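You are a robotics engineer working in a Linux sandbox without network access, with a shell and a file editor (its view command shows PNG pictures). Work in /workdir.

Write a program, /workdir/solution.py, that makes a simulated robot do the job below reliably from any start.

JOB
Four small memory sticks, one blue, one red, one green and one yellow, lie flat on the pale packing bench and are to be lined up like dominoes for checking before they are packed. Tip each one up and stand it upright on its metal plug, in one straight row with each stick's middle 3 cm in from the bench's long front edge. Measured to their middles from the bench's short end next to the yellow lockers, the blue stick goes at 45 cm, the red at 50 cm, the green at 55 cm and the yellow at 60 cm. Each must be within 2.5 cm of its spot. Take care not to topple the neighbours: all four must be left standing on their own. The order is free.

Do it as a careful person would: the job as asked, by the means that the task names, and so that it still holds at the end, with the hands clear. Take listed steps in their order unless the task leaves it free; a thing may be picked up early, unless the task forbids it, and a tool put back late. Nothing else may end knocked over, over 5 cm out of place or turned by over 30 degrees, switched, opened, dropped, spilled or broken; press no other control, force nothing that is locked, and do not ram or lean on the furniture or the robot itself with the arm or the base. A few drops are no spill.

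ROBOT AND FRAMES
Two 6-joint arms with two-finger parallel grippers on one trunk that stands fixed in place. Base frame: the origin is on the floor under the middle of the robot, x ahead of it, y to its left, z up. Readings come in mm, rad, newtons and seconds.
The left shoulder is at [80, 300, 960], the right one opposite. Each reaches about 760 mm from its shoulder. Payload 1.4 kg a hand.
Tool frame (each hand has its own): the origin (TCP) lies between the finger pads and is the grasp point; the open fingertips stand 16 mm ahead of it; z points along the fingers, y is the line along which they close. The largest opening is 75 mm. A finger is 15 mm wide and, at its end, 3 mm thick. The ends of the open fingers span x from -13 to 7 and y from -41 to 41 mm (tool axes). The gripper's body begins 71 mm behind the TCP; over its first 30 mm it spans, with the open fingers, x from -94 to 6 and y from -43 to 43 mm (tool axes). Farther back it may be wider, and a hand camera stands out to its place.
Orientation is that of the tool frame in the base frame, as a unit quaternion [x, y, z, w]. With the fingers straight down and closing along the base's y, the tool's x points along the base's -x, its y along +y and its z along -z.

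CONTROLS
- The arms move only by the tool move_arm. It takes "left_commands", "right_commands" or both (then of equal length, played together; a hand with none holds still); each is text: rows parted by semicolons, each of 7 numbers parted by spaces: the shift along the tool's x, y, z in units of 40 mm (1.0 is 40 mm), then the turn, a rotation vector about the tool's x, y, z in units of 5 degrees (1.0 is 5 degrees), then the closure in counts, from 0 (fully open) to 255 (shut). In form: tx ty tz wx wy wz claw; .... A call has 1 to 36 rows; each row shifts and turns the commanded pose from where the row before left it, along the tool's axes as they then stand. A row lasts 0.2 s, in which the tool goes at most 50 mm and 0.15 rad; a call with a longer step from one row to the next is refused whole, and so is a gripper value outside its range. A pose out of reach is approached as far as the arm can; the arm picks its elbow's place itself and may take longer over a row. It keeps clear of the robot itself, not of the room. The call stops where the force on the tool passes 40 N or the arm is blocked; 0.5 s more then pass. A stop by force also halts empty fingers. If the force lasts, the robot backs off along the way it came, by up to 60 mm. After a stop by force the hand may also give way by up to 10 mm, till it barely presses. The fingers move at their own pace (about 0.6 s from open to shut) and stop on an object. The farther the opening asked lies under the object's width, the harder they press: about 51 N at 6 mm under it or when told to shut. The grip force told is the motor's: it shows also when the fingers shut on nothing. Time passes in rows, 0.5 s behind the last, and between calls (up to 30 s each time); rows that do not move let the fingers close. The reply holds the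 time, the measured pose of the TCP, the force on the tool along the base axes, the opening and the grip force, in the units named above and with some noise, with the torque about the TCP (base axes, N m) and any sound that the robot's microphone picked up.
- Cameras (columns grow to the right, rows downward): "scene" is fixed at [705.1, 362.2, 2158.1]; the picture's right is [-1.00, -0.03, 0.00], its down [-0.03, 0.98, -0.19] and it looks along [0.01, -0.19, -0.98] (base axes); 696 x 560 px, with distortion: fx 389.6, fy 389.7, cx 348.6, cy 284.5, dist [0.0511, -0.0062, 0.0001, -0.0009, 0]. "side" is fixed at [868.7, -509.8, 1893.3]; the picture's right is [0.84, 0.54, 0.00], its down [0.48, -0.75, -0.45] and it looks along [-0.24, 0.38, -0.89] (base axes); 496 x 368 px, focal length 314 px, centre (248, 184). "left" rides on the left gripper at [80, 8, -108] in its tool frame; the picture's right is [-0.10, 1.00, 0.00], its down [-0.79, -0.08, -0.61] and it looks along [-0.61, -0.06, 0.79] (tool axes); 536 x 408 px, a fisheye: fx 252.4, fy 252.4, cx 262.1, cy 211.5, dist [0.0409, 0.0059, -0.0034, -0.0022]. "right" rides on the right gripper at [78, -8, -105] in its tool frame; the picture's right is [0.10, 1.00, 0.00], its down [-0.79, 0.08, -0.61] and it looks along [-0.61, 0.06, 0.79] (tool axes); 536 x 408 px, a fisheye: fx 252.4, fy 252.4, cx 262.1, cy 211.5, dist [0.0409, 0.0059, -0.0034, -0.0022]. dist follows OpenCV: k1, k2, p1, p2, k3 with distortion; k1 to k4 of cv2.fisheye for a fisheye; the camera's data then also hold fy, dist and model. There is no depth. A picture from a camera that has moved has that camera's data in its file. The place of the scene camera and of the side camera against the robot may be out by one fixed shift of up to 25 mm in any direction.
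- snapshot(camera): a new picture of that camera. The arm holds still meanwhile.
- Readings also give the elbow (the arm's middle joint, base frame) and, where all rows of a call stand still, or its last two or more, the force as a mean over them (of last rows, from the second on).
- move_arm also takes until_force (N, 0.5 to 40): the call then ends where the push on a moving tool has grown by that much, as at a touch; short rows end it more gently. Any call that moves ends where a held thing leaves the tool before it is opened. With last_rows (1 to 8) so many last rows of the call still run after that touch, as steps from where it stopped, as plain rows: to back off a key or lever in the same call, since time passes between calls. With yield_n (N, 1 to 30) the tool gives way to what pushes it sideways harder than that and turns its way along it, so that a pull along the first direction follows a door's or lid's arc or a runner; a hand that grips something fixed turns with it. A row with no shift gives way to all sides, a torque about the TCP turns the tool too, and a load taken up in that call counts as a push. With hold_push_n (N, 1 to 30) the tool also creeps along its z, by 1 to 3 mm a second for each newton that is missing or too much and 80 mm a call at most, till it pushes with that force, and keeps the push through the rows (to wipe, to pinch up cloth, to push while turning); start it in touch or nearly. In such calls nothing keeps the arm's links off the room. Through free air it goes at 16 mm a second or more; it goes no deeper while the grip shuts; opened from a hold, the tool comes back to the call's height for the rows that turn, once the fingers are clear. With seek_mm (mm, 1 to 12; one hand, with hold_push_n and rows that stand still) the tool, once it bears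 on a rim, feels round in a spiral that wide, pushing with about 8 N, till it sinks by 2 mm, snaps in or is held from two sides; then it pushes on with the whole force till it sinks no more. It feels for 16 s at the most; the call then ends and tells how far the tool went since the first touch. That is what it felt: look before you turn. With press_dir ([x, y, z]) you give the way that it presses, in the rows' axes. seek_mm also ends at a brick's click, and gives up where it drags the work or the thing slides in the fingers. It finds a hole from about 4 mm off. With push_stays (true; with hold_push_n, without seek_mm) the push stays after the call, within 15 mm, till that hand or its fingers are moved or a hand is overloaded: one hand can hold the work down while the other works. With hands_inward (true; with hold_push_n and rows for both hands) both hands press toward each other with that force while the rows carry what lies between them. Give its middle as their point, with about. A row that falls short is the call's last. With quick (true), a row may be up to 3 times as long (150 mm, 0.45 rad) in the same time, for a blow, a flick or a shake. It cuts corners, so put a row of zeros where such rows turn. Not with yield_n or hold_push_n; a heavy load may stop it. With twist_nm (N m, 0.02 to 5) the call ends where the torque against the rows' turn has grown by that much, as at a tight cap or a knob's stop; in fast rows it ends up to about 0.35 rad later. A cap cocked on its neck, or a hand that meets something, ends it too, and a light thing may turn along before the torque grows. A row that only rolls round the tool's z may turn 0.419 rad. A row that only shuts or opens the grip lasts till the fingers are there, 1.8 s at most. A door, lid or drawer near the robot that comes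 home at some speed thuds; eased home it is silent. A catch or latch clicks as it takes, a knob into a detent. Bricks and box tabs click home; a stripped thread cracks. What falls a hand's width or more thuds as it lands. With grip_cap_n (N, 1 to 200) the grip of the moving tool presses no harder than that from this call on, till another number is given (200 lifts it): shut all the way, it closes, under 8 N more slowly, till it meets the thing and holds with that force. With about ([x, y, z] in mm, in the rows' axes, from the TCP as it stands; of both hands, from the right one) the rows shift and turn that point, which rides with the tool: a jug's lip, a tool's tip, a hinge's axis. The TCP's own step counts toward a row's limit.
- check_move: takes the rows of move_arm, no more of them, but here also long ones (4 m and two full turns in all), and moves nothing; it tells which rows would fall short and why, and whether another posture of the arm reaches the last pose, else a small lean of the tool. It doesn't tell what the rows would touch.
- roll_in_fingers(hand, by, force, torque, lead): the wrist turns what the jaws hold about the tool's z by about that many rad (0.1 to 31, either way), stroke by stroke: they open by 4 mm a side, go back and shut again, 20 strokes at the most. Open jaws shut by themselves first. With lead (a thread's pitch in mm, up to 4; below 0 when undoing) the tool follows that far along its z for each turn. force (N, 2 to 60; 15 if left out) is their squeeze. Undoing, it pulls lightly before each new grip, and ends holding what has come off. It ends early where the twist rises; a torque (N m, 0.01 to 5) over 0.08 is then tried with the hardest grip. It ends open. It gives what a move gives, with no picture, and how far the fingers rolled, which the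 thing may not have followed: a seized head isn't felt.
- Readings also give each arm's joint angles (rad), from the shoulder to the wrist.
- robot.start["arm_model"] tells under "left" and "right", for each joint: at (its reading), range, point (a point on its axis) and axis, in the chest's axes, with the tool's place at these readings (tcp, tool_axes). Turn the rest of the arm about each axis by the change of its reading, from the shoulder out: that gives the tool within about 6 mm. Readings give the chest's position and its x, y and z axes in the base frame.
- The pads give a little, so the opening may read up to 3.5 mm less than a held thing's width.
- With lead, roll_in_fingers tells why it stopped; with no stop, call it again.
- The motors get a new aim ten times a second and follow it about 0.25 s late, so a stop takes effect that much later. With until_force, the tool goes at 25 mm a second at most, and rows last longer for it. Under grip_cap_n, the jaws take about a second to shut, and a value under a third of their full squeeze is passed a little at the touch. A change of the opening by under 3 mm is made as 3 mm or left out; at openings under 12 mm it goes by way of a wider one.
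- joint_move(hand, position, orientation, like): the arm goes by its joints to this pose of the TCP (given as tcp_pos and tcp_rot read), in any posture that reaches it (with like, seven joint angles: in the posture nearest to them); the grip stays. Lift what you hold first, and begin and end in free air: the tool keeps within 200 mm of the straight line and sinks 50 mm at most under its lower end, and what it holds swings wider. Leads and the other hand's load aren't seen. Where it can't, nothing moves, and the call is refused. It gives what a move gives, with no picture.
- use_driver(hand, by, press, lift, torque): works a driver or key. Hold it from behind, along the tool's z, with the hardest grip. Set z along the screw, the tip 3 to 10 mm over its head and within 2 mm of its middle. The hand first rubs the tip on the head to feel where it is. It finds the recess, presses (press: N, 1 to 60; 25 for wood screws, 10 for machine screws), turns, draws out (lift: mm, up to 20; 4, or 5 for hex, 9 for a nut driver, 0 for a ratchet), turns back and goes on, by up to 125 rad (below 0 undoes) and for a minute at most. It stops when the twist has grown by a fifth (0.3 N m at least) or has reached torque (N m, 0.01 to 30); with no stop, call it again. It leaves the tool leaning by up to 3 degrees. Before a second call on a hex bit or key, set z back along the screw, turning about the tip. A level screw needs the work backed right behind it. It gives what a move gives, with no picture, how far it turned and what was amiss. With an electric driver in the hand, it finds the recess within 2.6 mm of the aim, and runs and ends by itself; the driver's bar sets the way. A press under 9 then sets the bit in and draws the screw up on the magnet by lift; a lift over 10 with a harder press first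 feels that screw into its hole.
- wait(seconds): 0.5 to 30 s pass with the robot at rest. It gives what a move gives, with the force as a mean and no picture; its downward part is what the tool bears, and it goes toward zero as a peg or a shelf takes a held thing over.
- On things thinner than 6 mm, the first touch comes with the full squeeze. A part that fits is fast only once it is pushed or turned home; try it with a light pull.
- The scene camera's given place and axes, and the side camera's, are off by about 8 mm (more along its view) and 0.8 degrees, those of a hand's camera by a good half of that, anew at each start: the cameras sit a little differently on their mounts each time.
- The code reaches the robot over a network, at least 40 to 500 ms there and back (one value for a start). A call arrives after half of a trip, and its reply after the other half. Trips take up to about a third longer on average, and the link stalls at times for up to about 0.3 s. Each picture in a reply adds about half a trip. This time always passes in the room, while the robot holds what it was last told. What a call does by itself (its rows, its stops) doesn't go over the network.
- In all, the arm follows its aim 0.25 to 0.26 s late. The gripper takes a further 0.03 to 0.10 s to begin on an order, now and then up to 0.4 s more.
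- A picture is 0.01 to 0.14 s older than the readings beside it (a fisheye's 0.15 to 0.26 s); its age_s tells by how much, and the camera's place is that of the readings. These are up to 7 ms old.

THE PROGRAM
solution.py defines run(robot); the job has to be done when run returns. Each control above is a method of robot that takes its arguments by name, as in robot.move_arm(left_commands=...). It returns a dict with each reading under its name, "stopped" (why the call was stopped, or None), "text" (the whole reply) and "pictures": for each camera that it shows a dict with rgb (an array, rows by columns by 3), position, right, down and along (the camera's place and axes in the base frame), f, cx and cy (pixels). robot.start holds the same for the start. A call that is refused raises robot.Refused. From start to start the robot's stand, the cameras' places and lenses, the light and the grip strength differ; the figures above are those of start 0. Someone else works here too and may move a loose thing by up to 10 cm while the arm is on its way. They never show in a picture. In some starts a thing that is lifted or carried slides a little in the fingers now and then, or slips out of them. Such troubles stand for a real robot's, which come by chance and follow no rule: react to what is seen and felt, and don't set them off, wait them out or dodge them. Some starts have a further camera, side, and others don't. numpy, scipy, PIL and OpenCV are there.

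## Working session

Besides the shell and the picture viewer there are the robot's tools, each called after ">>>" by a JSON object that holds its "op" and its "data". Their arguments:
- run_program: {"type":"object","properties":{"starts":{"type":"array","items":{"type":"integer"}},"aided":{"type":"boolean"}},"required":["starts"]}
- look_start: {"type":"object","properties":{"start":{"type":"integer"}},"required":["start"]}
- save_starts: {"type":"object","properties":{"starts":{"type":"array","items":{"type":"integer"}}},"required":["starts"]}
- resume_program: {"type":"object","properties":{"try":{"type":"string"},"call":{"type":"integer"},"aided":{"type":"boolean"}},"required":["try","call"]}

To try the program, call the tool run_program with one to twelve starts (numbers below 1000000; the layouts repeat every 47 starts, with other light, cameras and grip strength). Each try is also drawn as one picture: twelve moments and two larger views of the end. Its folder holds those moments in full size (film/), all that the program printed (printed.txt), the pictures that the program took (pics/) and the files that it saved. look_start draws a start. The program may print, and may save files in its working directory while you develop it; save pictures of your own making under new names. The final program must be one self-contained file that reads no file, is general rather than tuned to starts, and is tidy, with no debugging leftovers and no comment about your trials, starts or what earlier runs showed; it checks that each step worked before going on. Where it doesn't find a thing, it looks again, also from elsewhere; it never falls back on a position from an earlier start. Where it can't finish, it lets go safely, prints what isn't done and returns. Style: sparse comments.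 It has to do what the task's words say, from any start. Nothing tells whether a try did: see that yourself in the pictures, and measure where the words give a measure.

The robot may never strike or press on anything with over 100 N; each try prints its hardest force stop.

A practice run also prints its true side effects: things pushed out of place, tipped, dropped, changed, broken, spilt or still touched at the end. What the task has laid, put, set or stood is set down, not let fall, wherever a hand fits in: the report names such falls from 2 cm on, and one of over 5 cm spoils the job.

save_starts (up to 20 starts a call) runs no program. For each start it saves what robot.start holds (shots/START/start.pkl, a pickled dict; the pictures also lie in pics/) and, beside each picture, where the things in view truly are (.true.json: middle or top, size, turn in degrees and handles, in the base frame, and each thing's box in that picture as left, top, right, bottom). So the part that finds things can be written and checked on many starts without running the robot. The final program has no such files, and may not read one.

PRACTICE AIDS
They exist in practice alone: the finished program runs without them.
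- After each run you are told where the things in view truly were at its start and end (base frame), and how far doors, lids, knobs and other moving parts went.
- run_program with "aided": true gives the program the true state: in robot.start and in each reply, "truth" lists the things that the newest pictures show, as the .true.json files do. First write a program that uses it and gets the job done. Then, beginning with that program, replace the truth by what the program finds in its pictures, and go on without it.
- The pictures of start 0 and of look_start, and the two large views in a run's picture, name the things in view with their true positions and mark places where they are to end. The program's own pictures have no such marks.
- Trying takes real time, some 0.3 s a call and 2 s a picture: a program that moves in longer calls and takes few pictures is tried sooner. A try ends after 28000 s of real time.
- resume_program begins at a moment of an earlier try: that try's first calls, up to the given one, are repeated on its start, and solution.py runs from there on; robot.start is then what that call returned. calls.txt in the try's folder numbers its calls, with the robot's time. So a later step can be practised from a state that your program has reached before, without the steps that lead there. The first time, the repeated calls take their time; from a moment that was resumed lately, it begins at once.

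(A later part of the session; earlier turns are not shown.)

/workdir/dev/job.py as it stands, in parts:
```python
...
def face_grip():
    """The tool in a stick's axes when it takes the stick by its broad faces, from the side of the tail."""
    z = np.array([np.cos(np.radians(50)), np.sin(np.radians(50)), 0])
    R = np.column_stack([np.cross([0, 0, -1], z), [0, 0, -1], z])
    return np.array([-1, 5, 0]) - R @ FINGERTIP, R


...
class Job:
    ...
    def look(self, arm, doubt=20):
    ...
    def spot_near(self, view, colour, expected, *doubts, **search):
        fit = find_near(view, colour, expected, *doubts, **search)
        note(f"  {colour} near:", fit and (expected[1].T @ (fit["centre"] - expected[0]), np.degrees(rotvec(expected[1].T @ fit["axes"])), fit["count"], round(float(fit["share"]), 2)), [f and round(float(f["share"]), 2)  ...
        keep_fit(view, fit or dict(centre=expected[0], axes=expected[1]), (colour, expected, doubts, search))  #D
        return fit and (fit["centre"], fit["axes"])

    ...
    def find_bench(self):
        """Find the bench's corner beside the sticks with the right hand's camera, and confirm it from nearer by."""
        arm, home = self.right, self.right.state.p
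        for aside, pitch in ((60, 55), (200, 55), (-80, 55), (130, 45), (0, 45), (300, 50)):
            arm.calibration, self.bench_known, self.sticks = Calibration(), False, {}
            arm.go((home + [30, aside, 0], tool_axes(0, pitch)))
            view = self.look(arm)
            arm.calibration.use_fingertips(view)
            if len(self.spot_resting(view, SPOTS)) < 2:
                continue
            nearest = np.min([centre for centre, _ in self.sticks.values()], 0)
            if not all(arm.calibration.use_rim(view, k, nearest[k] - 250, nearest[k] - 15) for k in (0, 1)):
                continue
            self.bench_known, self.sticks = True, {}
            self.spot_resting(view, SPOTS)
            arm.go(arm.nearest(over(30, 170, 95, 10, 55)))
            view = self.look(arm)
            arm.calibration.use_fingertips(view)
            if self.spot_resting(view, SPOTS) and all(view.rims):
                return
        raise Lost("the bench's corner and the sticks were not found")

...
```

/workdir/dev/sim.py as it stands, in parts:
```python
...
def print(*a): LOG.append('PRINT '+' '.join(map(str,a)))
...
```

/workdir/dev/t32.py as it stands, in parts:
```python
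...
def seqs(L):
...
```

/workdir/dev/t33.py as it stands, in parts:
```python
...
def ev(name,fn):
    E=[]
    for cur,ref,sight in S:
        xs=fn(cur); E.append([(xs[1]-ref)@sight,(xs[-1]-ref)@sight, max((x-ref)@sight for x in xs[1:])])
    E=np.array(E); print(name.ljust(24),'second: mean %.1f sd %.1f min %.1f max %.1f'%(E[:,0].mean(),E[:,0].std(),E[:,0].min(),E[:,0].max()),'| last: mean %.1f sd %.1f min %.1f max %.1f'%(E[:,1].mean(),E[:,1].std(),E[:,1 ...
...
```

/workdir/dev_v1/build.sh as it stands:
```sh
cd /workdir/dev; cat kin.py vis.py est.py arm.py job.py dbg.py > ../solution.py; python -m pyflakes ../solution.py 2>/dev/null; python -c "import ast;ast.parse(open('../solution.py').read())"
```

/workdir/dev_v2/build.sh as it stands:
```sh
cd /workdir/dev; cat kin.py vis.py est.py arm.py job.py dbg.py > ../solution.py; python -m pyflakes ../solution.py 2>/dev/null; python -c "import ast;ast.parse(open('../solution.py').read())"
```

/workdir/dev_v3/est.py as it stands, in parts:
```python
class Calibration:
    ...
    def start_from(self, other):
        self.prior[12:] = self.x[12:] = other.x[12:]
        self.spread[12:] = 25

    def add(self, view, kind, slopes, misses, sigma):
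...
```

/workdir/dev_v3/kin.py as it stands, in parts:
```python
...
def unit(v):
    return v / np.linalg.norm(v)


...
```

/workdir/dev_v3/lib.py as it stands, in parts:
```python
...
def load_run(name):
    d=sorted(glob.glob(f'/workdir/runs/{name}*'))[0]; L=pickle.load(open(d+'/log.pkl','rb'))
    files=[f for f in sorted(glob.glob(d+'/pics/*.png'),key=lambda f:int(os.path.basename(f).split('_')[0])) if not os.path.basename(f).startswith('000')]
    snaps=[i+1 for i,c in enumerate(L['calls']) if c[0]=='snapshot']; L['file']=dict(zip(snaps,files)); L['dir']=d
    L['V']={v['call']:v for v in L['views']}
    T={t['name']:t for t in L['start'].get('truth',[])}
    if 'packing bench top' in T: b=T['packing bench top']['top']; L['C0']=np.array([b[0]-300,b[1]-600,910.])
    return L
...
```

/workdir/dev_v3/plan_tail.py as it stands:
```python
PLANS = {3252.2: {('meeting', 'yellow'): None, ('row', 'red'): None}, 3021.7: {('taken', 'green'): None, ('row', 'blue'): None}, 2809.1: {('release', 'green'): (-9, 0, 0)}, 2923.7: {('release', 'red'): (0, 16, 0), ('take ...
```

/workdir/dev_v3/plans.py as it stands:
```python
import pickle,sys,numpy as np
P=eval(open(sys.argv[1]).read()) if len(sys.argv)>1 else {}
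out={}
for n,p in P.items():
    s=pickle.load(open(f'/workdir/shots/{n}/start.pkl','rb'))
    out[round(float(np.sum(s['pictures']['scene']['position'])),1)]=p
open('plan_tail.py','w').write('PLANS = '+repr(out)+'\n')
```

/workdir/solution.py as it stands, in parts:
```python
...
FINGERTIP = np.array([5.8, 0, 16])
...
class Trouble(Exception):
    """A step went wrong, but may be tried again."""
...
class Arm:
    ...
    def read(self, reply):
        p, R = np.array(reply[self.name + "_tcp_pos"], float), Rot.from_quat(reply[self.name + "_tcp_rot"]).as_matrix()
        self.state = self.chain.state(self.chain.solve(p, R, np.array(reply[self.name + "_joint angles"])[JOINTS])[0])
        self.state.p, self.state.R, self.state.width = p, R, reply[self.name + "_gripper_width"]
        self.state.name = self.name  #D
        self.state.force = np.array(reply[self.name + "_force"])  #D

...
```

```bash
cd /workdir/dev; cat >> t33.py <<'EOF'
def asym(gp,gn):
    def fn(cur):
        x=cur[0]['args'][1][0]; out=[]
        for i,f in enumerate(cur):
            s=unit(f['centre']-f['pos']); d=(f['centre']-x)@s; x=f['centre']-s*(1-(gp if d>0 else gn))*d; out.append(x)
        return out
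    return fn
for a in ((.5,1),(.4,.7),(.4,1),(.5,.7),(.33,.6)): ev(f'asym {a}',asym(*a))
def clip(c):
    def fn(cur):
        x=cur[0]['args'][1][0]; out=[]
        for i,f in enumerate(cur):
            s=unit(f['centre']-f['pos']); d=(f['centre']-x)@s; x=f['centre']-s*max(0,d-c); out.append(x)
        return out
    return fn
for c in (1.5,2,3): ev(f'clip {c}',clip(c))
EOF
python t33.py 015 013 012 014 | tail -8; grep -n "^1[45][0-9] \|^16[0-5] " ../runs/015_start36/notes.txt
```

```text
asym (0.5, 1)            second: mean -0.3 sd 4.1 min -29.6 max 7.7 | last: mean -0.2 sd 2.0 min -10.1 max 3.6 | deepest [5.1 5.4 6.8 6.9 7.7]
asym (0.4, 0.7)          second: mean -0.2 sd 3.6 min -26.4 max 7.5 | last: mean -0.1 sd 2.1 min -11.8 max 3.8 | deepest [5.  5.2 5.8 6.  7.5]
asym (0.4, 1)            second: mean -0.6 sd 4.0 min -29.6 max 6.9 | last: mean -0.4 sd 2.2 min -12.9 max 3.6 | deepest [4.6 4.6 5.8 6.  6.9]
asym (0.5, 0.7)          second: mean 0.0 sd 3.7 min -26.4 max 8.1 | last: mean 0.1 sd 1.9 min -9.3 max 3.9 | deepest [5.4 5.5 6.8 6.9 8.1]
asym (0.33, 0.6)         second: mean -0.3 sd 3.4 min -24.9 max 7.2 | last: mean -0.2 sd 2.2 min -13.1 max 3.9 | deepest [4.8 4.9 5.4 5.4 7.2]
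clip 1.5                 second: mean -0.5 sd 4.2 min -29.6 max 5.3 | last: mean -0.4 sd 3.3 min -26.5 max 3.6 | deepest [4.7 4.9 4.9 5.  5.3]
clip 2                   second: mean -0.2 sd 4.2 min -29.6 max 5.8 | last: mean -0.2 sd 3.1 min -25.5 max 3.6 | deepest [4.7 4.9 4.9 5.5 5.8]
clip 3                   second: mean 0.1 sd 4.2 min -29.6 max 6.8 | last: mean 0.0 sd 2.8 min -23.5 max 3.6 | deepest [5.3 5.4 5.5 6.5 6.8]
239:140   width 17.2 held [-6.7 -0.  21.2]
240:141    right go [ 42.2 149.7  37.9] miss [-0.5 -0.8 -2.1] [-0.2  0.3 -0. ] tries -1
241:141 == red ['red', 'blue']
242:141   meeting [ 60 290  38] [-0.6 -0.6 -0.5] ease 12.4
243:141   travel right way 0 needed 15
244:142    right go [ 45.1 272.6  42.2] miss [-1.1 -0.7 -0.4] [-0.3  0.4 -0.2] tries 0
245:143    moving [-0.6 -0.2  0.4]
246:145    moving [-0.5 -0.1  0.6]
247:147   look right rims [True, False] moved [0.2 0.1 0. ]
248:147   travel left way 0 needed 15
249:148    left go [ 58.4 347.   63.8] miss [ 0.3  0.2 -0.6] [-0.2  0.   0.1] tries -1
250:149   look left rims [True, True] moved [-0.1 -0.  -0. ]
251:149   red near: (array([-3.2,  0.4, -0.4]), array([ 0.9, -1.4,  0.1]), 72, 0.87) [0.87, 0.86, 0.87, 0.86, 0.87]
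252:149   grasp off [-2.6  0.3 48.2]
253:150    left go [ 65.4 324.   54. ] miss [-0.   0.2  0.4] [-0.1 -0.2  0.2] tries 0
254:151   look left rims [True, False] moved [ 0. -0.  0.]
255:151   red near: (array([4.8, 5.5, 1.9]), array([ 0.2,  0.6, -0.1]), 55, 0.61) [0.61, 0.6]
256:151   grasp off [ 0.5 -1.7 29.7]
257:154    left go [ 69.1 297.3  46.1] miss [-0.3  1.2  1.5] [-0.4  0.3 -0. ] tries 2
258:155   look left rims [True, False] moved [0.1 0.  0. ]
259:155   red near: (array([-1.9, -2.9,  0.3]), array([-0.3,  0.4, -0.2]), 88, 0.8) [0.8, 0.79]
260:155   grasp off [ 0.6  0.5 -1.7]
261:156   width 11.2 held [10.5 -0.  11.1]
262:156 TROUBLE the left hand's grip on the red stick failed
263:156 == red ['red', 'blue']
264:159    left go [ 62.4 341.6  62.2] miss [-0.1 -0.2 -3.5] [0.3 0.  0.2] tries -1
265:159 == red ['red', 'blue']
266:159   meeting [ 60 330  38] [-0.6 -0.6 -0.5] ease 12.4
267:159   travel left way 0 needed 15
268:160    left go [-30.1 503.8 119.5] miss [-0.1  0.5 -0.6] [-0.1 -0.2  0.2] tries -1
269:160   travel right way 0 needed 13
270:161    right go [ 45.7 313.5  41.4] miss [-0.4  0.2 -1.2] [-0.2  0.4  0.2] tries 0
271:162   look right rims [True, False] moved [0. 0. 0.]
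272:162   travel left way 0 needed 15
273:163    left go [ 58.8 388.5  64.6] miss [0.6 0.8 0.6] [0.1 0.  0.2] tries -1
274:164   look left rims [True, True] moved [-0. -0. -0.]
275:164   red near: (array([1. , 2.1, 6.6]), array([-0. , 13.3, -0. ]), 35, 0.56) [0.52, 0.56, 0.55, 0.52, 0.55, 0.53]
276:164   grasp off [  0.7 -10.3  53.4]
277:165    left go [ 60.7 354.8  63.8] miss [0.3 0.7 0.1] [-0.  -0.  -0.2] tries 0
```

```bash
cd /workdir; cp -r dev dev_v4; cd dev; python - <<'EOF'
import re
s=open('job.py').read()
s=s.replace("return np.array([-1, 5, 0]) - R @ FINGERTIP, R","return np.array([-4, 4.5, 0]) - R @ FINGERTIP, R")
old='''            view = self.look(arm)
            if back == 22:
                stick = self.spot_near(view, colour, stick, 8, (0.01, 0.3, 0.01), turns=(0, -0.2, 0.2, -0.4, 0.4))
            else:
                stick = self.spot_near(view, colour, stick, 4, (0.01, 0.05, 0.01))
            if not stick:
                raise Trouble(f"the left hand does not see the {colour} stick")
'''
new='''            view = self.look(arm)
            if back == 22:
                seen = self.spot_near(view, colour, stick, 8, (0.01, 0.3, 0.01), turns=(0, -0.2, 0.2, -0.4, 0.4))
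            else:
                seen = self.spot_near(view, colour, stick, 4, (0.01, 0.05, 0.01))
            if not seen:
                raise Trouble(f"the left hand does not see the {colour} stick")
            # One view tells the distance only roughly, so that is averaged.
            sight = unit(seen[0] - view.pos)
            stick = seen[0] - sight * (sight @ (seen[0] - stick[0])) / 2, seen[1]
'''
assert old in s
s=s.replace(old,new)
open('job.py','w').write(s)
s=open('est.py').read()
s=s.replace("self.spread[12:] = 25\n","self.spread[12:] = 25, 3, 25\n")
open('est.py','w').write(s)
EOF
python plans.py; sh build.sh; python -c "import ast;ast.parse(open('/workdir/solution.py').read())"; cat plan_tail.py; cat p2.txt
```

```text
PLANS = {}
{16:{("meeting","yellow"):None,("row","red"):None},
 19:{("release","red"):(0,16,0),("taken","yellow"):None},
 20:{("meeting","green"):(0,0,0,0,0,-60),("release","blue"):(9,0,0)},
 21:{("row","yellow"):(20,0,0,0,30,0),("meeting","blue"):None},
 24:{("release","yellow"):(9,0,0),("meeting","red"):(0,0,8,-25,25,0)},
 25:{("release","yellow"):(0,16,0),("taken","blue"):(0,20,10,30,0,20)},
}
```

>>> {"op": "run_program", "data": {"starts": [38,39,40,41,42,43,44,45,46,47,48,49], "aided": true}}

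```text
start 38: the program ran to its end; ended at 320 s after 245 calls; force stops 0; side effects: none; picture: runs/016_start38/film.png
truly, at the start (base frame, mm): yellow memory stick middle [534.0, -101.0, 914.0], turned 110.0 degrees; packing bench top top [780.0, 250.0, 910.0], turned 90.0 degrees; green memory stick middle [534.0, -151.0, 914.0], turned 110.0 degrees; red memory stick middle [534.0, -201.0, 914.0], turned 110.0 degrees; blue memory stick middle [534.0, -251.0, 914.0], turned 110.0 degrees; marker pen middle [600.0, 500.0, 919.0], turned 90.0 degrees
truly, at the end (base frame, mm): yellow memory stick middle [510.0, 247.0, 936.0], turned 180.0 degrees; packing bench top top [780.0, 250.0, 910.0], turned 90.0 degrees; green memory stick middle [508.0, 196.0, 936.0], turned 180.0 degrees; red memory stick middle [510.0, 145.0, 936.0], turned 180.0 degrees; blue memory stick middle [510.0, 95.0, 936.0], turned 180.0 degrees; marker pen middle [600.0, 500.0, 919.0], turned 90.0 degrees

start 39: the program ran to its end; ended at 328 s after 238 calls; force stops 0; side effects: none; picture: runs/016_start39/film.png
truly, at the start (base frame, mm): yellow memory stick middle [534.0, -101.0, 914.0], turned 110.0 degrees; packing bench top top [780.0, 250.0, 910.0], turned 90.0 degrees; green memory stick middle [534.0, -151.0, 914.0], turned 110.0 degrees; red memory stick middle [534.0, -201.0, 914.0], turned 110.0 degrees; blue memory stick middle [534.0, -251.0, 914.0], turned 110.0 degrees; marker pen middle [600.0, 500.0, 919.0], turned 90.0 degrees
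truly, at the end (base frame, mm): yellow memory stick middle [511.0, 249.0, 936.0], turned -180.0 degrees; packing bench top top [780.0, 250.0, 910.0], turned 90.0 degrees; green memory stick middle [510.0, 199.0, 936.0], turned -180.0 degrees; red memory stick middle [511.0, 148.0, 936.0], turned -180.0 degrees; blue memory stick middle [512.0, 98.0, 936.0], turned -180.0 degrees; marker pen middle [600.0, 500.0, 919.0], turned 90.0 degrees

start 40: the program ran to its end; ended at 345 s after 242 calls; force stops 0; side effects: none; picture: runs/016_start40/film.png
truly, at the start (base frame, mm): yellow memory stick middle [534.0, -101.0, 914.0], turned 110.0 degrees; packing bench top top [780.0, 250.0, 910.0], turned 90.0 degrees; green memory stick middle [534.0, -151.0, 914.0], turned 110.0 degrees; red memory stick middle [534.0, -201.0, 914.0], turned 110.0 degrees; blue memory stick middle [534.0, -251.0, 914.0], turned 110.0 degrees; marker pen middle [600.0, 500.0, 919.0], turned 90.0 degrees
truly, at the end (base frame, mm): yellow memory stick middle [509.0, 245.0, 936.0], turned -180.0 degrees; packing bench top top [780.0, 250.0, 910.0], turned 90.0 degrees; green memory stick middle [511.0, 192.0, 936.0], turned 180.0 degrees; red memory stick middle [508.0, 143.0, 936.0], turned -180.0 degrees; blue memory stick middle [511.0, 93.0, 936.0], turned -180.0 degrees; marker pen middle [600.0, 500.0, 919.0], turned 90.0 degrees

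start 41: the program ran to its end; ended at 391 s after 242 calls; force stops 0; side effects: none; picture: runs/016_start41/film.png
truly, at the start (base frame, mm): yellow memory stick middle [534.0, -101.0, 914.0], turned 110.0 degrees; packing bench top top [780.0, 250.0, 910.0], turned 90.0 degrees; green memory stick middle [534.0, -151.0, 914.0], turned 110.0 degrees; red memory stick middle [534.0, -201.0, 914.0], turned 110.0 degrees; blue memory stick middle [534.0, -251.0, 914.0], turned 110.0 degrees; marker pen middle [600.0, 500.0, 919.0], turned 90.0 degrees
truly, at the end (base frame, mm): yellow memory stick middle [512.0, 248.0, 936.0], turned 180.0 degrees; packing bench top top [780.0, 250.0, 910.0], turned 90.0 degrees; green memory stick middle [513.0, 199.0, 936.0], turned 180.0 degrees; red memory stick middle [514.0, 145.0, 936.0], turned 180.0 degrees; blue memory stick middle [513.0, 96.0, 936.0], turned 180.0 degrees; marker pen middle [600.0, 500.0, 919.0], turned 90.0 degrees

start 42: the program ran to its end; ended at 373 s after 244 calls; force stops 0; side effects: none; picture: runs/016_start42/film.png
truly, at the start (base frame, mm): yellow memory stick middle [534.0, -101.0, 914.0], turned 110.0 degrees; packing bench top top [780.0, 250.0, 910.0], turned 90.0 degrees; green memory stick middle [534.0, -151.0, 914.0], turned 110.0 degrees; red memory stick middle [534.0, -201.0, 914.0], turned 110.0 degrees; blue memory stick middle [534.0, -251.0, 914.0], turned 110.0 degrees; marker pen middle [600.0, 500.0, 919.0], turned 90.0 degrees
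truly, at the end (base frame, mm): yellow memory stick middle [510.0, 245.0, 936.0], turned -180.0 degrees; packing bench top top [780.0, 250.0, 910.0], turned 90.0 degrees; green memory stick middle [509.0, 194.0, 936.0], turned 180.0 degrees; red memory stick middle [512.0, 142.0, 936.0], turned 180.0 degrees; blue memory stick middle [510.0, 94.0, 936.0], turned 180.0 degrees; marker pen middle [600.0, 500.0, 919.0], turned 90.0 degrees

start 43: the program ran to its end; ended at 295 s after 224 calls; force stops 0; side effects: none; picture: runs/016_start43/film.png
truly, at the start (base frame, mm): yellow memory stick middle [534.0, -101.0, 914.0], turned 110.0 degrees; packing bench top top [780.0, 250.0, 910.0], turned 90.0 degrees; green memory stick middle [534.0, -151.0, 914.0], turned 110.0 degrees; red memory stick middle [534.0, -201.0, 914.0], turned 110.0 degrees; blue memory stick middle [534.0, -251.0, 914.0], turned 110.0 degrees; marker pen middle [600.0, 500.0, 919.0], turned 90.0 degrees
truly, at the end (base frame, mm): yellow memory stick middle [512.0, 240.0, 936.0], turned 180.0 degrees; packing bench top top [780.0, 250.0, 910.0], turned 90.0 degrees; green memory stick middle [511.0, 190.0, 936.0], turned 179.0 degrees; red memory stick middle [512.0, 139.0, 936.0], turned 179.0 degrees; blue memory stick middle [511.0, 88.0, 936.0], turned 179.0 degrees; marker pen middle [600.0, 500.0, 919.0], turned 90.0 degrees

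start 44: the program ran to its end; ended at 308 s after 230 calls; force stops 0; side effects: none; picture: runs/016_start44/film.png
truly, at the start (base frame, mm): yellow memory stick middle [534.0, -101.0, 914.0], turned 110.0 degrees; packing bench top top [780.0, 250.0, 910.0], turned 90.0 degrees; green memory stick middle [534.0, -151.0, 914.0], turned 110.0 degrees; red memory stick middle [534.0, -201.0, 914.0], turned 110.0 degrees; blue memory stick middle [534.0, -251.0, 914.0], turned 110.0 degrees; marker pen middle [600.0, 500.0, 919.0], turned 90.0 degrees
truly, at the end (base frame, mm): yellow memory stick middle [513.0, 247.0, 936.0], turned -180.0 degrees; packing bench top top [780.0, 250.0, 910.0], turned 90.0 degrees; green memory stick middle [511.0, 196.0, 936.0], turned 180.0 degrees; red memory stick middle [513.0, 145.0, 936.0], turned 180.0 degrees; blue memory stick middle [515.0, 96.0, 936.0], turned 180.0 degrees; marker pen middle [600.0, 500.0, 919.0], turned 90.0 degrees

start 45: the program ran to its end; ended at 451 s after 263 calls; force stops 0; side effects: none; picture: runs/016_start45/film.png
truly, at the start (base frame, mm): yellow memory stick middle [534.0, -101.0, 914.0], turned 110.0 degrees; packing bench top top [780.0, 250.0, 910.0], turned 90.0 degrees; green memory stick middle [534.0, -151.0, 914.0], turned 110.0 degrees; red memory stick middle [534.0, -201.0, 914.0], turned 110.0 degrees; blue memory stick middle [534.0, -251.0, 914.0], turned 110.0 degrees; marker pen middle [600.0, 500.0, 919.0], turned 90.0 degrees
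truly, at the end (base frame, mm): yellow memory stick middle [509.0, 246.0, 936.0], turned 180.0 degrees; packing bench top top [780.0, 250.0, 910.0], turned 90.0 degrees; green memory stick middle [508.0, 195.0, 936.0], turned 179.0 degrees; red memory stick middle [509.0, 145.0, 936.0], turned 180.0 degrees; blue memory stick middle [507.0, 94.0, 936.0], turned 180.0 degrees; marker pen middle [600.0, 500.0, 919.0], turned 90.0 degrees
the left hand does not see the green stick

start 46: the program ran to its end; ended at 309 s after 236 calls; force stops 0; side effects: none; picture: runs/016_start46/film.png
truly, at the start (base frame, mm): yellow memory stick middle [534.0, -101.0, 914.0], turned 110.0 degrees; packing bench top top [780.0, 250.0, 910.0], turned 90.0 degrees; green memory stick middle [534.0, -151.0, 914.0], turned 110.0 degrees; red memory stick middle [534.0, -201.0, 914.0], turned 110.0 degrees; blue memory stick middle [534.0, -251.0, 914.0], turned 110.0 degrees; marker pen middle [600.0, 500.0, 919.0], turned 90.0 degrees
truly, at the end (base frame, mm): yellow memory stick middle [512.0, 242.0, 936.0], turned 180.0 degrees; packing bench top top [780.0, 250.0, 910.0], turned 90.0 degrees; green memory stick middle [512.0, 191.0, 936.0], turned 180.0 degrees; red memory stick middle [511.0, 142.0, 936.0], turned 180.0 degrees; blue memory stick middle [513.0, 92.0, 936.0], turned -180.0 degrees; marker pen middle [600.0, 500.0, 919.0], turned 90.0 degrees

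start 47: the program ran to its end; ended at 421 s after 280 calls; force stops 0; side effects: none; picture: runs/016_start47/film.png
truly, at the start (base frame, mm): yellow memory stick middle [534.0, -151.0, 914.0], turned 110.0 degrees; packing bench top top [780.0, 200.0, 910.0], turned 90.0 degrees; green memory stick middle [534.0, -201.0, 914.0], turned 110.0 degrees; red memory stick middle [534.0, -251.0, 914.0], turned 110.0 degrees; blue memory stick middle [534.0, -301.0, 914.0], turned 110.0 degrees; marker pen middle [600.0, 450.0, 919.0], turned 90.0 degrees; packing list middle [650.0, 650.0, 910.0], its own corners [[761.0, 585.0, 910.0], [748.0, 733.0, 910.0], [539.0, 715.0, 911.0], [552.0, 567.0, 911.0]], 100% lying open
truly, at the end (base frame, mm): yellow memory stick middle [506.0, 202.0, 936.0], turned 180.0 degrees; packing bench top top [780.0, 200.0, 910.0], turned 90.0 degrees; green memory stick middle [509.0, 152.0, 936.0], turned 180.0 degrees; red memory stick middle [508.0, 102.0, 936.0], turned 180.0 degrees; blue memory stick middle [509.0, 53.0, 936.0], turned 180.0 degrees; marker pen middle [600.0, 450.0, 919.0], turned 90.0 degrees

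start 48: the program ran to its end; ended at 379 s after 257 calls; force stops 0; side effects: none; picture: runs/016_start48/film.png
truly, at the start (base frame, mm): yellow memory stick middle [584.0, -101.0, 914.0], turned 110.0 degrees; packing bench top top [830.0, 250.0, 910.0], turned 90.0 degrees; green memory stick middle [584.0, -151.0, 914.0], turned 110.0 degrees; red memory stick middle [584.0, -201.0, 914.0], turned 110.0 degrees; blue memory stick middle [584.0, -251.0, 914.0], turned 110.0 degrees; marker pen middle [650.0, 500.0, 919.0], turned 90.0 degrees
truly, at the end (base frame, mm): yellow memory stick middle [563.0, 245.0, 936.0], turned 180.0 degrees; packing bench top top [830.0, 250.0, 910.0], turned 90.0 degrees; green memory stick middle [561.0, 194.0, 936.0], turned 180.0 degrees; red memory stick middle [562.0, 144.0, 936.0], turned 180.0 degrees; blue memory stick middle [562.0, 93.0, 936.0], turned 180.0 degrees; marker pen middle [650.0, 500.0, 919.0], turned 90.0 degrees
truly, parts that move: kit cabinet axle bearing drawer slides from 0 (shut) to 156 (open) mm: 0 at the start, 0 to 0 on the way, 0 at the end; kit cabinet cap drawer slides from 0 (shut) to 156 (open) mm: 0 at the start, 0 to 0 on the way, 0 at the end

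start 49: the program ran to its end; ended at 368 s after 231 calls; force stops 0; side effects: none; picture: runs/016_start49/film.png
truly, at the start (base frame, mm): yellow memory stick middle [534.0, -101.0, 914.0], turned 110.0 degrees; packing bench top top [780.0, 250.0, 910.0], turned 90.0 degrees; green memory stick middle [534.0, -151.0, 914.0], turned 110.0 degrees; red memory stick middle [534.0, -201.0, 914.0], turned 110.0 degrees; blue memory stick middle [534.0, -251.0, 914.0], turned 110.0 degrees; marker pen middle [600.0, 500.0, 919.0], turned 90.0 degrees
truly, at the end (base frame, mm): yellow memory stick middle [513.0, 247.0, 936.0], turned -180.0 degrees; packing bench top top [780.0, 250.0, 910.0], turned 90.0 degrees; green memory stick middle [511.0, 195.0, 936.0], turned 180.0 degrees; red memory stick middle [511.0, 145.0, 936.0], turned 180.0 degrees; blue memory stick middle [511.0, 97.0, 936.0], turned 180.0 degrees; marker pen middle [600.0, 500.0, 919.0], turned 90.0 degrees
```

```bash
cd /workdir/dev; python t32.py 016 | tail -52; grep -n "TROUBLE\|STOPPED\|TEXT" ../runs/016_*/notes.txt; python t25.py 016
```

```text
016_start38 27 yellow offered  -3.4 seen [ 5.7 -8.6 -6.5] lat [-0.7 -0.7 -0.1]
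016_start38 96 green  offered  -4.5 seen [0.6 4.6 0.6] lat [-0.1  0.6  0.1]
016_start38 151 red    offered  -2.3 seen [-0.3  0.2  1.2] lat [1.3 1.3 0.2]
016_start38 202 blue   offered  -2.8 seen [-0.7  0.   0.5] lat [0.6 1.  0.2]
016_start39 31 yellow offered -12.3 seen [ -0.8 -10.5  -3.3  -0.7  -3.5] lat [ 1.9 -0.8 -0.1]
016_start39 83 green  offered  -6.7 seen [-0.1  1.8  2.2] lat [1.1 1.2 0.2]
016_start39 138 red    offered  -8.8 seen [-1.6 -0.9 -0.7] lat [2.4 0.2 0.1]
016_start39 192 blue   offered  -7.0 seen [0.4 5.3 0.8] lat [0.8 0.9 0.1]
016_start40 32 yellow offered   3.0 seen [-5.3 -0.6  3.1  1.5] lat [0.9 0.2 0.1]
016_start40 88 green  offered  -0.8 seen [1.5 4.7 2.2] lat [1.6 0.1 0.1]
016_start40 139 red    offered  -0.7 seen [0.3 1.7 1.3] lat [2.8 0.5 0.1]
016_start40 196 blue   offered   0.9 seen [1.6 4.8 1.4] lat [1.9 0.6 0.1]
016_start41 40 yellow offered  -9.2 seen [-9.3 -7.2 -3.8] lat [ 0.5 -0.9 -0.1]
016_start41 90 green  offered  -6.4 seen [-1.8  1.3 -0.1] lat [ 1.6  0.  -0. ]
016_start41 143 red    offered  -6.0 seen [-0.3  0.3  0.3] lat [1.4 0.5 0. ]
016_start41 199 blue   offered  -5.1 seen [-0.4  1.  -0.1] lat [-0.5  0.1  0. ]
016_start42 40 yellow offered  -5.9 seen [-1.9 -5.8 -4.5] lat [-0.1 -0.5 -0.1]
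016_start42 100 green  offered  -3.6 seen [0.8 2.5 1. ] lat [1.4 0.8 0.1]
016_start42 155 red    offered  -3.5 seen [-0.   0.1  1. ] lat [2.7 0.  0. ]
016_start42 208 blue   offered  -2.5 seen [-0.8  6.7  0.6] lat [2.  0.4 0.1]
016_start43 39 yellow offered   0.5 seen [-4.7 -1.1 -0.1] lat [ 1.7 -0.  -0. ]
016_start43 84 green  offered  -0.1 seen [0.9 2.5 1.1] lat [1.4 0.8 0.1]
016_start43 135 red    offered  -0.1 seen [1.  1.5 2.5] lat [1.1 0.5 0.1]
016_start43 185 blue   offered   0.2 seen [0.2 2.1 1.5] lat [0.8 0.8 0.1]
016_start44 33 yellow offered -10.0 seen [2.5 0.  0.4] lat [1.5 0.6 0.1]
016_start44 82 green  offered  -4.8 seen [-0.4 -3.7 -0.2] lat [0.5 1.4 0.2]
016_start44 135 red    offered  -3.2 seen [-0.3  0.7 -0.1] lat [ 0.9 -0.3 -0. ]
016_start44 185 blue   offered  -4.8 seen [-0.7  0.8 -0.8] lat [ 0.9 -1.3 -0.2]
016_start45 39 yellow offered  -7.8 seen [2.2 0.8 2.3] lat [ 1.4 -0.1 -0. ]
016_start45 104 green  offered  -4.0 seen [-1.5  2.6 -0.1] lat [0.2 0.6 0.1]
016_start45 159 red    offered  -2.1 seen [0.5 1.1 0.7] lat [ 0.6 -0.1 -0. ]
016_start45 213 blue   offered  -5.4 seen [-4.2 -2.7 -1.2] lat [-0.9  0.8  0.1]
016_start46 28 yellow offered  -3.3 seen [-12.9 -10.9  -3.7  -1.4] lat [1.4 0.1 0.1]
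016_start46 87 green  offered  -4.5 seen [-1.2  0.4 -1.3  0.1] lat [0.  0.5 0.1]
016_start46 137 red    offered  -4.4 seen [-1.1  6.4  0.5] lat [1.4 0.2 0.1]
016_start46 193 blue   offered  -4.0 seen [ 7.6  5.  -1.9 -2.6 -1.9] lat [0.1 0.3 0. ]
016_start47 37 yellow offered -12.1 seen [-6.7 -8.6 -3.6  0.7 -2. ] lat [0.9 0.4 0.1]
016_start47 106 green  offered  -9.2 seen [-2.1  1.5 -5.2] lat [ 1.3 -0.7 -0.1]
016_start47 177 red    offered  -9.8 seen [-2.1 -3.  -4.2] lat [ 2.2 -0.5 -0. ]
016_start47 237 blue   offered -10.9 seen [-2.9 -0.6 -0.1] lat [2.  0.4 0.1]
016_start48 35 yellow offered  -2.3 seen [4.3 3.5 4.7] lat [2.6 0.8 0.2]
016_start48 101 green  offered  -1.5 seen [-2.1 -1.9 -1.1] lat [0.8 0.2 0.1]
016_start48 166 red    offered  -3.2 seen [-1.3  0.4  1.7] lat [0.9 0.9 0.2]
016_start48 219 blue   offered  -0.7 seen [0.4 2.5 2.1] lat [ 1.8 -1.9 -0.3]
016_start49 28 yellow offered  -6.6 seen [3.4 3.6 2.1] lat [0.7 1.  0.1]
016_start49 78 green  offered  -3.9 seen [0.7 1.6 1. ] lat [ 1.9  0.4 -0. ]
016_start49 139 red    offered  -1.1 seen [0.2 1.4 1. ] lat [0.6 0.4 0. ]
016_start49 190 blue   offered  -3.2 seen [0.8 1.5 0.3] lat [ 0.9 -0.1 -0. ]
[-4.38 -0.67  0.19 -0.02] [3.49 3.3  4.03 2.14] [12.32 12.88 10.93  6.53]
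../runs/016_start45/notes.txt:166:94 TROUBLE the left hand does not see the green stick
lean 99 none [] 
   tilt [0.29 0.63 0.79 0.9 ] rng [1.74 3.88 5.11 5.2 ] rerr [-1.24  0.5   3.5   7.57  8.7 ] share [0.81 0.83 0.85 0.91]
   worst tilt [('start47', 66, 1), ('start49', 223, -1), ('start49', 167, -1), ('start38', 237, 1), ('start46', 106, -1)] worst rng [('start40', 69, -5), ('start42', 135, -5), ('start42', 58, -5), ('start38', 65, -5), ('start40', 55, -5)]
over 155 none [('start45', 94)] 
   tilt [0.41 0.8  1.1  1.27] rng [ 2.66  7.4  10.76 13.33] rerr [-12.09  -7.6   -0.42   8.68  11.34] share [0.58 0.63 0.69 0.88]
   worst tilt [('start48', 224, 1), ('start47', 37, 1), ('start41', 40, 1), ('start47', 237, 1), ('start45', 39, 1)] worst rng [('start44', 33, 13), ('start39', 31, 12), ('start46', 193, 11), ('start49', 28, 11), ('start45', 39, 10)]
hold 195 none [] 
   tilt [0.38 0.82 0.97 1.42] rng [0.46 2.47 4.61 6.26] rerr [-4.52 -3.63  2.92  8.15  9.2 ] share [0.56 0.58 0.75 0.95]
   worst tilt [('start42', 49, -1), ('start44', 144, -1), ('start41', 231, 1), ('start41', 163, -1), ('start39', 45, -1)] worst rng [('start41', 48, 6), ('start38', 40, 5), ('start42', 49, 5), ('start47', 186, 5), ('start45', 174, 5)]
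stand 96 none [] 
   tilt [0.21 0.47 0.72 0.83] rng [0.97 2.99 6.15 7.78] rerr [-1.29 -0.57  2.23  6.84  8.1 ] share [0.72 0.76 0.82 1.  ]
   worst tilt [('start38', 245, 1), ('start42', 244, 1), ('start47', 275, 1), ('start40', 242, -1), ('start49', 231, 1)] worst rng [('start38', 245, 8), ('start40', 242, 7), ('start41', 242, 6), ('start45', 263, 6), ('start42', 244, 5)]
```

```bash
cd /workdir/dev; grep -n -B22 -A22 "TROUBLE" ../runs/016_start45/notes.txt; grep -h "held \[\|width" ../runs/016_*/notes.txt | awk '/ width /' | head -5
```

```text
144-84   look right rims [True, True] moved [0. 0. 0.]
145-84   green rests 2 [ 58.9 204.4   4.7] yaw 199.8
146-84   grasp off [  1.   -1.2 -12.8]
147-85    right go [ 43.8 198.7  19.2] miss [ 0.4 -0.1  1.3] [-0.  -0.1  0.1] tries 0
148-86   look right rims [True, True] moved [-0.  0.  0.]
149-86   green rests 2 [ 58.6 204.9   4.8] yaw 200.0
150-86   grasp off [ 0.5 -0.8 -1.2]
151-87   width 17.0 held [-6.   0.  20.7]
152-88    right go [ 42.1 198.7  37.1] miss [-1.1 -0.4 -3.3] [-0.1  0.6  0.1] tries -1
153-88 == green ['green', 'red', 'blue']
154-88   meeting [ 60 290  38] [-0.7 -0.7 -0.3] ease 12.4
155-88   travel right way 0 needed 15
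156-89    right go [ 48.  275.6  44.6] miss [ 0.3  0.7 -2.6] [-0.4  0.2 -0.2] tries 0
157-90   look right rims [True, False] moved [ 0.3 -0.  -0. ]
158-90   travel left way 0 needed 15
159-91    left go [ 66.1 353.4  58.5] miss [ 1.3 -0.1  4. ] [-0.3 -0.8  0.3] tries -1
160-92   look left rims [True, True] moved [ 0.1 -0.   0. ]
161-92   green near: (array([-1.8,  2.9, -1.1]), array([ 0. , -0.4,  0. ]), 65, 0.82) [0.82, 0.8, 0.72, 0.81, 0.72]
162-92   grasp off [-0.5  5.5 50.7]
163-93    left go [ 70.3 328.1  46.7] miss [-0.7  0.8  0.9] [-0.1 -0.3  0.1] tries 0
164-94   look left rims [True, True] moved [ 0.1 -0.   0. ]
165-94   green near: None [0.54, 0.54]
166:94 TROUBLE the left hand does not see the green stick
167-94 == green ['green', 'red', 'blue']
168-97    left go [ 63.6 374.9  57.2] miss [-1.  -0.8 -2.9] [ 0.1  0.2 -0. ] tries -1
169-97 == green ['green', 'red', 'blue']
170-97   meeting [ 60 330  38] [-0.7 -0.7 -0.3] ease 12.4
171-97   travel left way 0 needed 15
172-98    left go [-31.6 505.7 120.7] miss [-1.6  0.8  0.7] [-0.2  0.1  0. ] tries -1
173-98   travel right way 0 needed 15
174-99    right go [ 47.6 315.   47.6] miss [-0.2  0.1  0.4] [-0.1 -0.2 -0.1] tries 0
175-100   look right rims [True, False] moved [ 0.3 -0.2 -0. ]
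176-100   travel left way 0 needed 15
177-101    left go [ 65.2 393.2  60.6] miss [1.  0.2 2.6] [-0.2 -0.6  0.1] tries -1
178-102    moving [-0.2 -0.2  0.6]
179-104   look left rims [True, True] moved [ 0.2 -0.1  0. ]
180-104   green near: (array([-0.8,  2.8, -1.3]), array([ 0.2, -0.2,  0. ]), 77, 0.91) [0.92, 0.92, 0.92, 0.9, 0.91]
181-104   grasp off [-0.2  4.  51. ]
182-105    left go [ 68.7 366.6  49. ] miss [-1.   0.2  0. ] [ 0.1 -0.4 -0.2] tries 0
183-106   look left rims [True, True] moved [ 0.1 -0.   0. ]
184-106   green near: (array([4.1, 4.4, 0.7]), array([-0.5,  0.2, -0. ]), 61, 0.64) [0.64, 0.64]
185-106   grasp off [ 0.4 -0.6 25.8]
186-107    left go [ 69.9 341.8  42.2] miss [-1.5 -0.  -0.2] [-0.1 -0.1 -0.1] tries 0
187-108   look left rims [True, True] moved [-0.2  0.   0. ]
188-108   green near: (array([-1.2,  0.3,  0.4]), array([-0.4, -0.2,  0.1]), 99, 0.87) [0.87, 0.87]
22   width 16.8 held [-8.4 -0.  21.2]
37   width 8.3 held [12.  0. 14.]
40   held [-18.8  -8.3  -0. ] width 8.3
47   held [-19.2  -9.    0. ] width 8.1
51   held [-19.4  -9.5  -0. ] width 8.1
```

```bash
cd /workdir/dev; cat show2.py; python show2.py 016_start45:92 016_start45:94 016_start45:106 016_start45:108 016_start38:27 016_start38:29 016_start46:28 016_start46:30
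```

```text
from lib import *
# RUN:call ... draws the fits, with trace points
ims=[]
for a in sys.argv[1:]:
    run,c=a.split(':'); c=int(c); L=load_run(run); v=view_of(L,c)
    for f in L['fits']:
        if f['call']==c and f.get('args'):
            v.pos,v.axes=f['pos'],f['cam']; colour,exp,d,k=f['args']
            g=find_near(v,colour,exp,*d,**k) or max([t for t in v.tried if t],key=lambda t:t['share']*t['count'])
            half=38 if np.linalg.norm(g['centre']-v.pos)>150 else 66; z=7 if half==38 else 4
            im=draw_fit(v,g,z,half)
            P,O,W,rays,n=trace(v,colour,g['centre'],g['axes'],2)
            x0=v.project(g['centre']).round().astype(int)-half
            for p in v.pixel(rays@v.axes): cv2.circle(im,tuple((((p-x0)+.5)*z).astype(int)),2,(0,0,0),-1)
            print(a,colour,exp[1].T@(g['centre']-exp[0]),np.degrees(rotvec(exp[1].T@g['axes'])),g['count'],round(g['share'],2),[t.get('tilt') for t in truth_at(L,c,colour)])
            ims.append(cv2.resize(im,(400,400),interpolation=cv2.INTER_AREA))
mont(ims,4,'../m1.png')
016_start45:92 green [-1.82  2.89 -1.15] [ 0.04 -0.36  0.04] 65 0.82 [74]
016_start45:94 green [6.97 6.4  1.63] [-0.73  1.56  0.02] 37 0.54 [74]
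016_start45:106 green [4.07 4.37 0.68] [-0.52  0.21 -0.03] 61 0.64 [74]
016_start45:108 green [-1.17  0.32  0.4 ] [-0.39 -0.16  0.08] 99 0.87 [74]
016_start38:27 yellow [0.94 9.05 0.3 ] [0.1  0.21 0.03] 74 1.0 [75]
016_start38:29 yellow [-0.93 -9.93  0.58] [-0.34 -0.03 -0.01] 69 0.7 [75]
016_start46:28 yellow [-1.76 -9.4   1.45] [-1.53  0.37 -0.  ] 62 0.89 [74]
016_start46:30 yellow [ 0.09 -2.76  0.29] [-0.99 -0.31 -0.06] 67 0.78 [74]
```

View /workdir/m1.png

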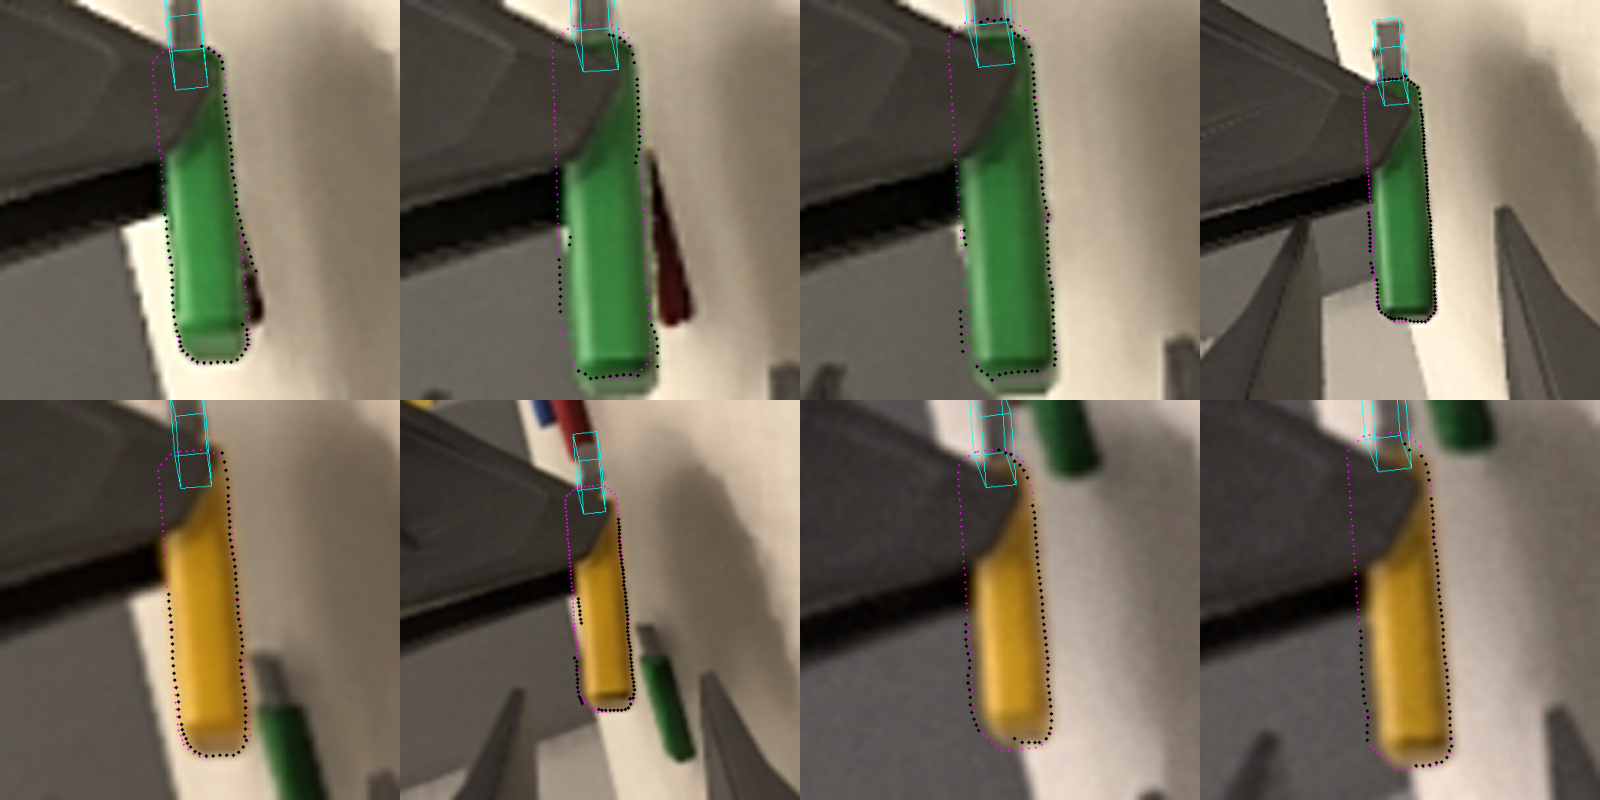

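```bash
cd /workdir/dev; cat > t34.py <<'EOF'
from lib import *
from t32 import seqs
for p in sys.argv[1:]:
  R=[]
  for d in sorted(glob.glob(f'/workdir/runs/{p}*')):
    L=load_run(os.path.basename(d)); N=open(d+'/notes.txt').read().split('\n')
    for cur,h in seqs(L):
        l=[l for l in N if l.startswith(f"{h['call']}   held [")]
        if l: R.append([float(x) for x in l[0].split('[')[1].split(']')[0].split()][:2])
  R=np.array(R); print(p,len(R),'x',np.percentile(R[:,0],[0,5,50,95,100]),'y',np.percentile(R[:,1],[0,5,50,95,100]))
EOF
python t34.py 013 015 016; grep -h "tilt" ../runs/016_*/notes.txt | awk '{print}' | wc -l;  grep -h "tilt" ../runs/015_*/notes.txt | wc -l
```

```text
013 30 x [-18.2  -17.91 -16.1  -13.32 -11.4 ] y [-12.    -6.96  -3.45  -1.45  -1.1 ]
015 48 x [-20.6  -18.39 -16.35 -15.01 -12.5 ] y [-10.7   -6.06  -3.15  -0.04   0.6 ]
016 48 x [-21.5  -20.86 -19.45 -16.58 -15.9 ] y [-12.6   -8.76  -5.4   -1.45  -1.  ]
99
96
```

```bash
cd /workdir/dev; cat build.sh; python - <<'EOF'
import pickle,glob,collections
c=collections.Counter()
for f in glob.glob('/workdir/shots/*/start.pkl'):
    s=pickle.load(open(f,'rb'))
    for k,p in s['pictures'].items(): c[k,p.get('model'),p['rgb'].shape,len(p.get('dist') or []), 'fy' in p]+=1
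for k,v in sorted(c.items(),key=str): print(k,v)
EOF
sed -n 1,60p sim.py; python -m pyflakes --version; python -m pycodestyle --version
```

```text
cd /workdir/dev; cat kin.py vis.py est.py arm.py job.py dbg.py plan_tail.py > ../solution.py; python -m pyflakes ../solution.py 2>/dev/null; python -c "import ast;ast.parse(open('../solution.py').read())"
import os
os.environ['OMP_NUM_THREADS']=os.environ['OPENBLAS_NUM_THREADS']='1'
import pickle,sys,time,traceback
for f in ('kin.py','vis.py','est.py','arm.py','job.py'): exec(open('/workdir/dev/'+f).read())
cv2.setNumThreads(1)
np.set_printoptions(precision=1,suppress=True,linewidth=200)
LOG=[]
def note(*a): LOG.append(' '.join(map(str,a)))
def keep(v): pass
def keep_fit(*a): pass
def mishap(*a): pass
_print=print
def print(*a): LOG.append('PRINT '+' '.join(map(str,a)))
START=pickle.load(open('/workdir/shots/0/start.pkl','rb'))
CORNER={'A':(480,-400),'B':(530,-350),'C':(480,-350)}
W=SimpleNamespace()
def gap_to(at,r,stick):
    o=np.abs((at-stick[0])@stick[1]-[PLUG[0]/2,0,0])-[LENGTH/2,*BODY[1:]/2]
    return (np.linalg.norm(np.maximum(o,0),axis=1)+np.minimum(o.max(1),0)-r).min()
def settle(st):
    c,a=st; up=a[2]
    if up[0]<-0.99: a=snapped(a,UP)
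    else:
        x=unit(a[:,0]*[1,1,0]); yaw=np.arctan2(x[1],x[0])
        a=yawed(yaw)@(ON_EDGE if abs(up[1])>np.cos(np.radians(28)) else FLAT)
    return np.array([c[0],c[1],rest_height(a)]),a
def fake_send(self,aims):
    q=self.state.q; W.calls+=1
    for p,R in aims:
        q,miss=self.chain.solve(p,R,q)
        s=self.chain.state(q); s.width=self.state.width
        pose=self.calibration.tool(s); 
        held=W.held.get(self.name)
        if held:
            st=ride(pose,held[1]); low=(st[0]+STICK_CORNERS@st[1].T)[:,2].min()
            if low<0 and len(W.held)==1:
                s.p=s.p-low*UP; pose=self.calibration.tool(s)
            if len(W.held)==1 or self.name=='left': W.sticks[held[0]]=ride(pose,held[1])
        at,r=hand_balls(pose,max(s.width,self.opening) if not held else s.width,held and held[1])
        for c,st in W.sticks.items():
            if c not in [h[0] for h in W.held.values()]:
                g=gap_to(at,r,st)
                if g<-0.5 and c!=W.loose: W.touch.append((self.name,c,round(g,1),len(LOG)))
        at,r=hand_balls(pose,s.width)
        z=np.where(at[:,0]>0,at[:,2]-r,np.hypot(at[:,0],np.maximum(at[:,2],0))-r).min()
        if z<-3: W.touch.append((self.name,'bench',round(z,1),len(LOG)))
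        o=W.job.other(self); b,rb=hand_balls(o.pose,o.state.width); g=(cdist(at,b)-r[:,None]-rb).min()
        if g<0: W.touch.append((self.name,'hand',round(g,1),len(LOG)))
    self.state=s; s.force=0; self.aim=aims[-1]; W.loose=None if self.opening>20 and len(aims)>2 else W.loose
    if self.opening>1:
        h=W.held.pop(self.name,None); s.width=self.opening
        if h and not W.held:
            st=W.sticks[h[0]]; W.sticks[h[0]]=settle(st); W.loose=h[0]
            if (st[0]+STICK_CORNERS@st[1].T)[:,2].min()>6: W.touch.append(('drop',h[0]))
    elif self.name not in W.held:
        s.width=0
        for c,st in W.sticks.items():
            loc=within(pose,st)
            if np.linalg.norm(loc[0]-FINGERTIP)<22:
                k=np.abs(loc[1][1]).argmax(); s.width=[LENGTH,*BODY[1:]][k]-1.2; W.held[self.name]=(c,squared(loc))Traceback (most recent call last):
  File "<stdin>", line 5, in <module>
ValueError: The truth value of an array with more than one element is ambiguous. Use a.any() or a.all()
python3.13: No module named pyflakes
python3.13: No module named pycodestyle
```

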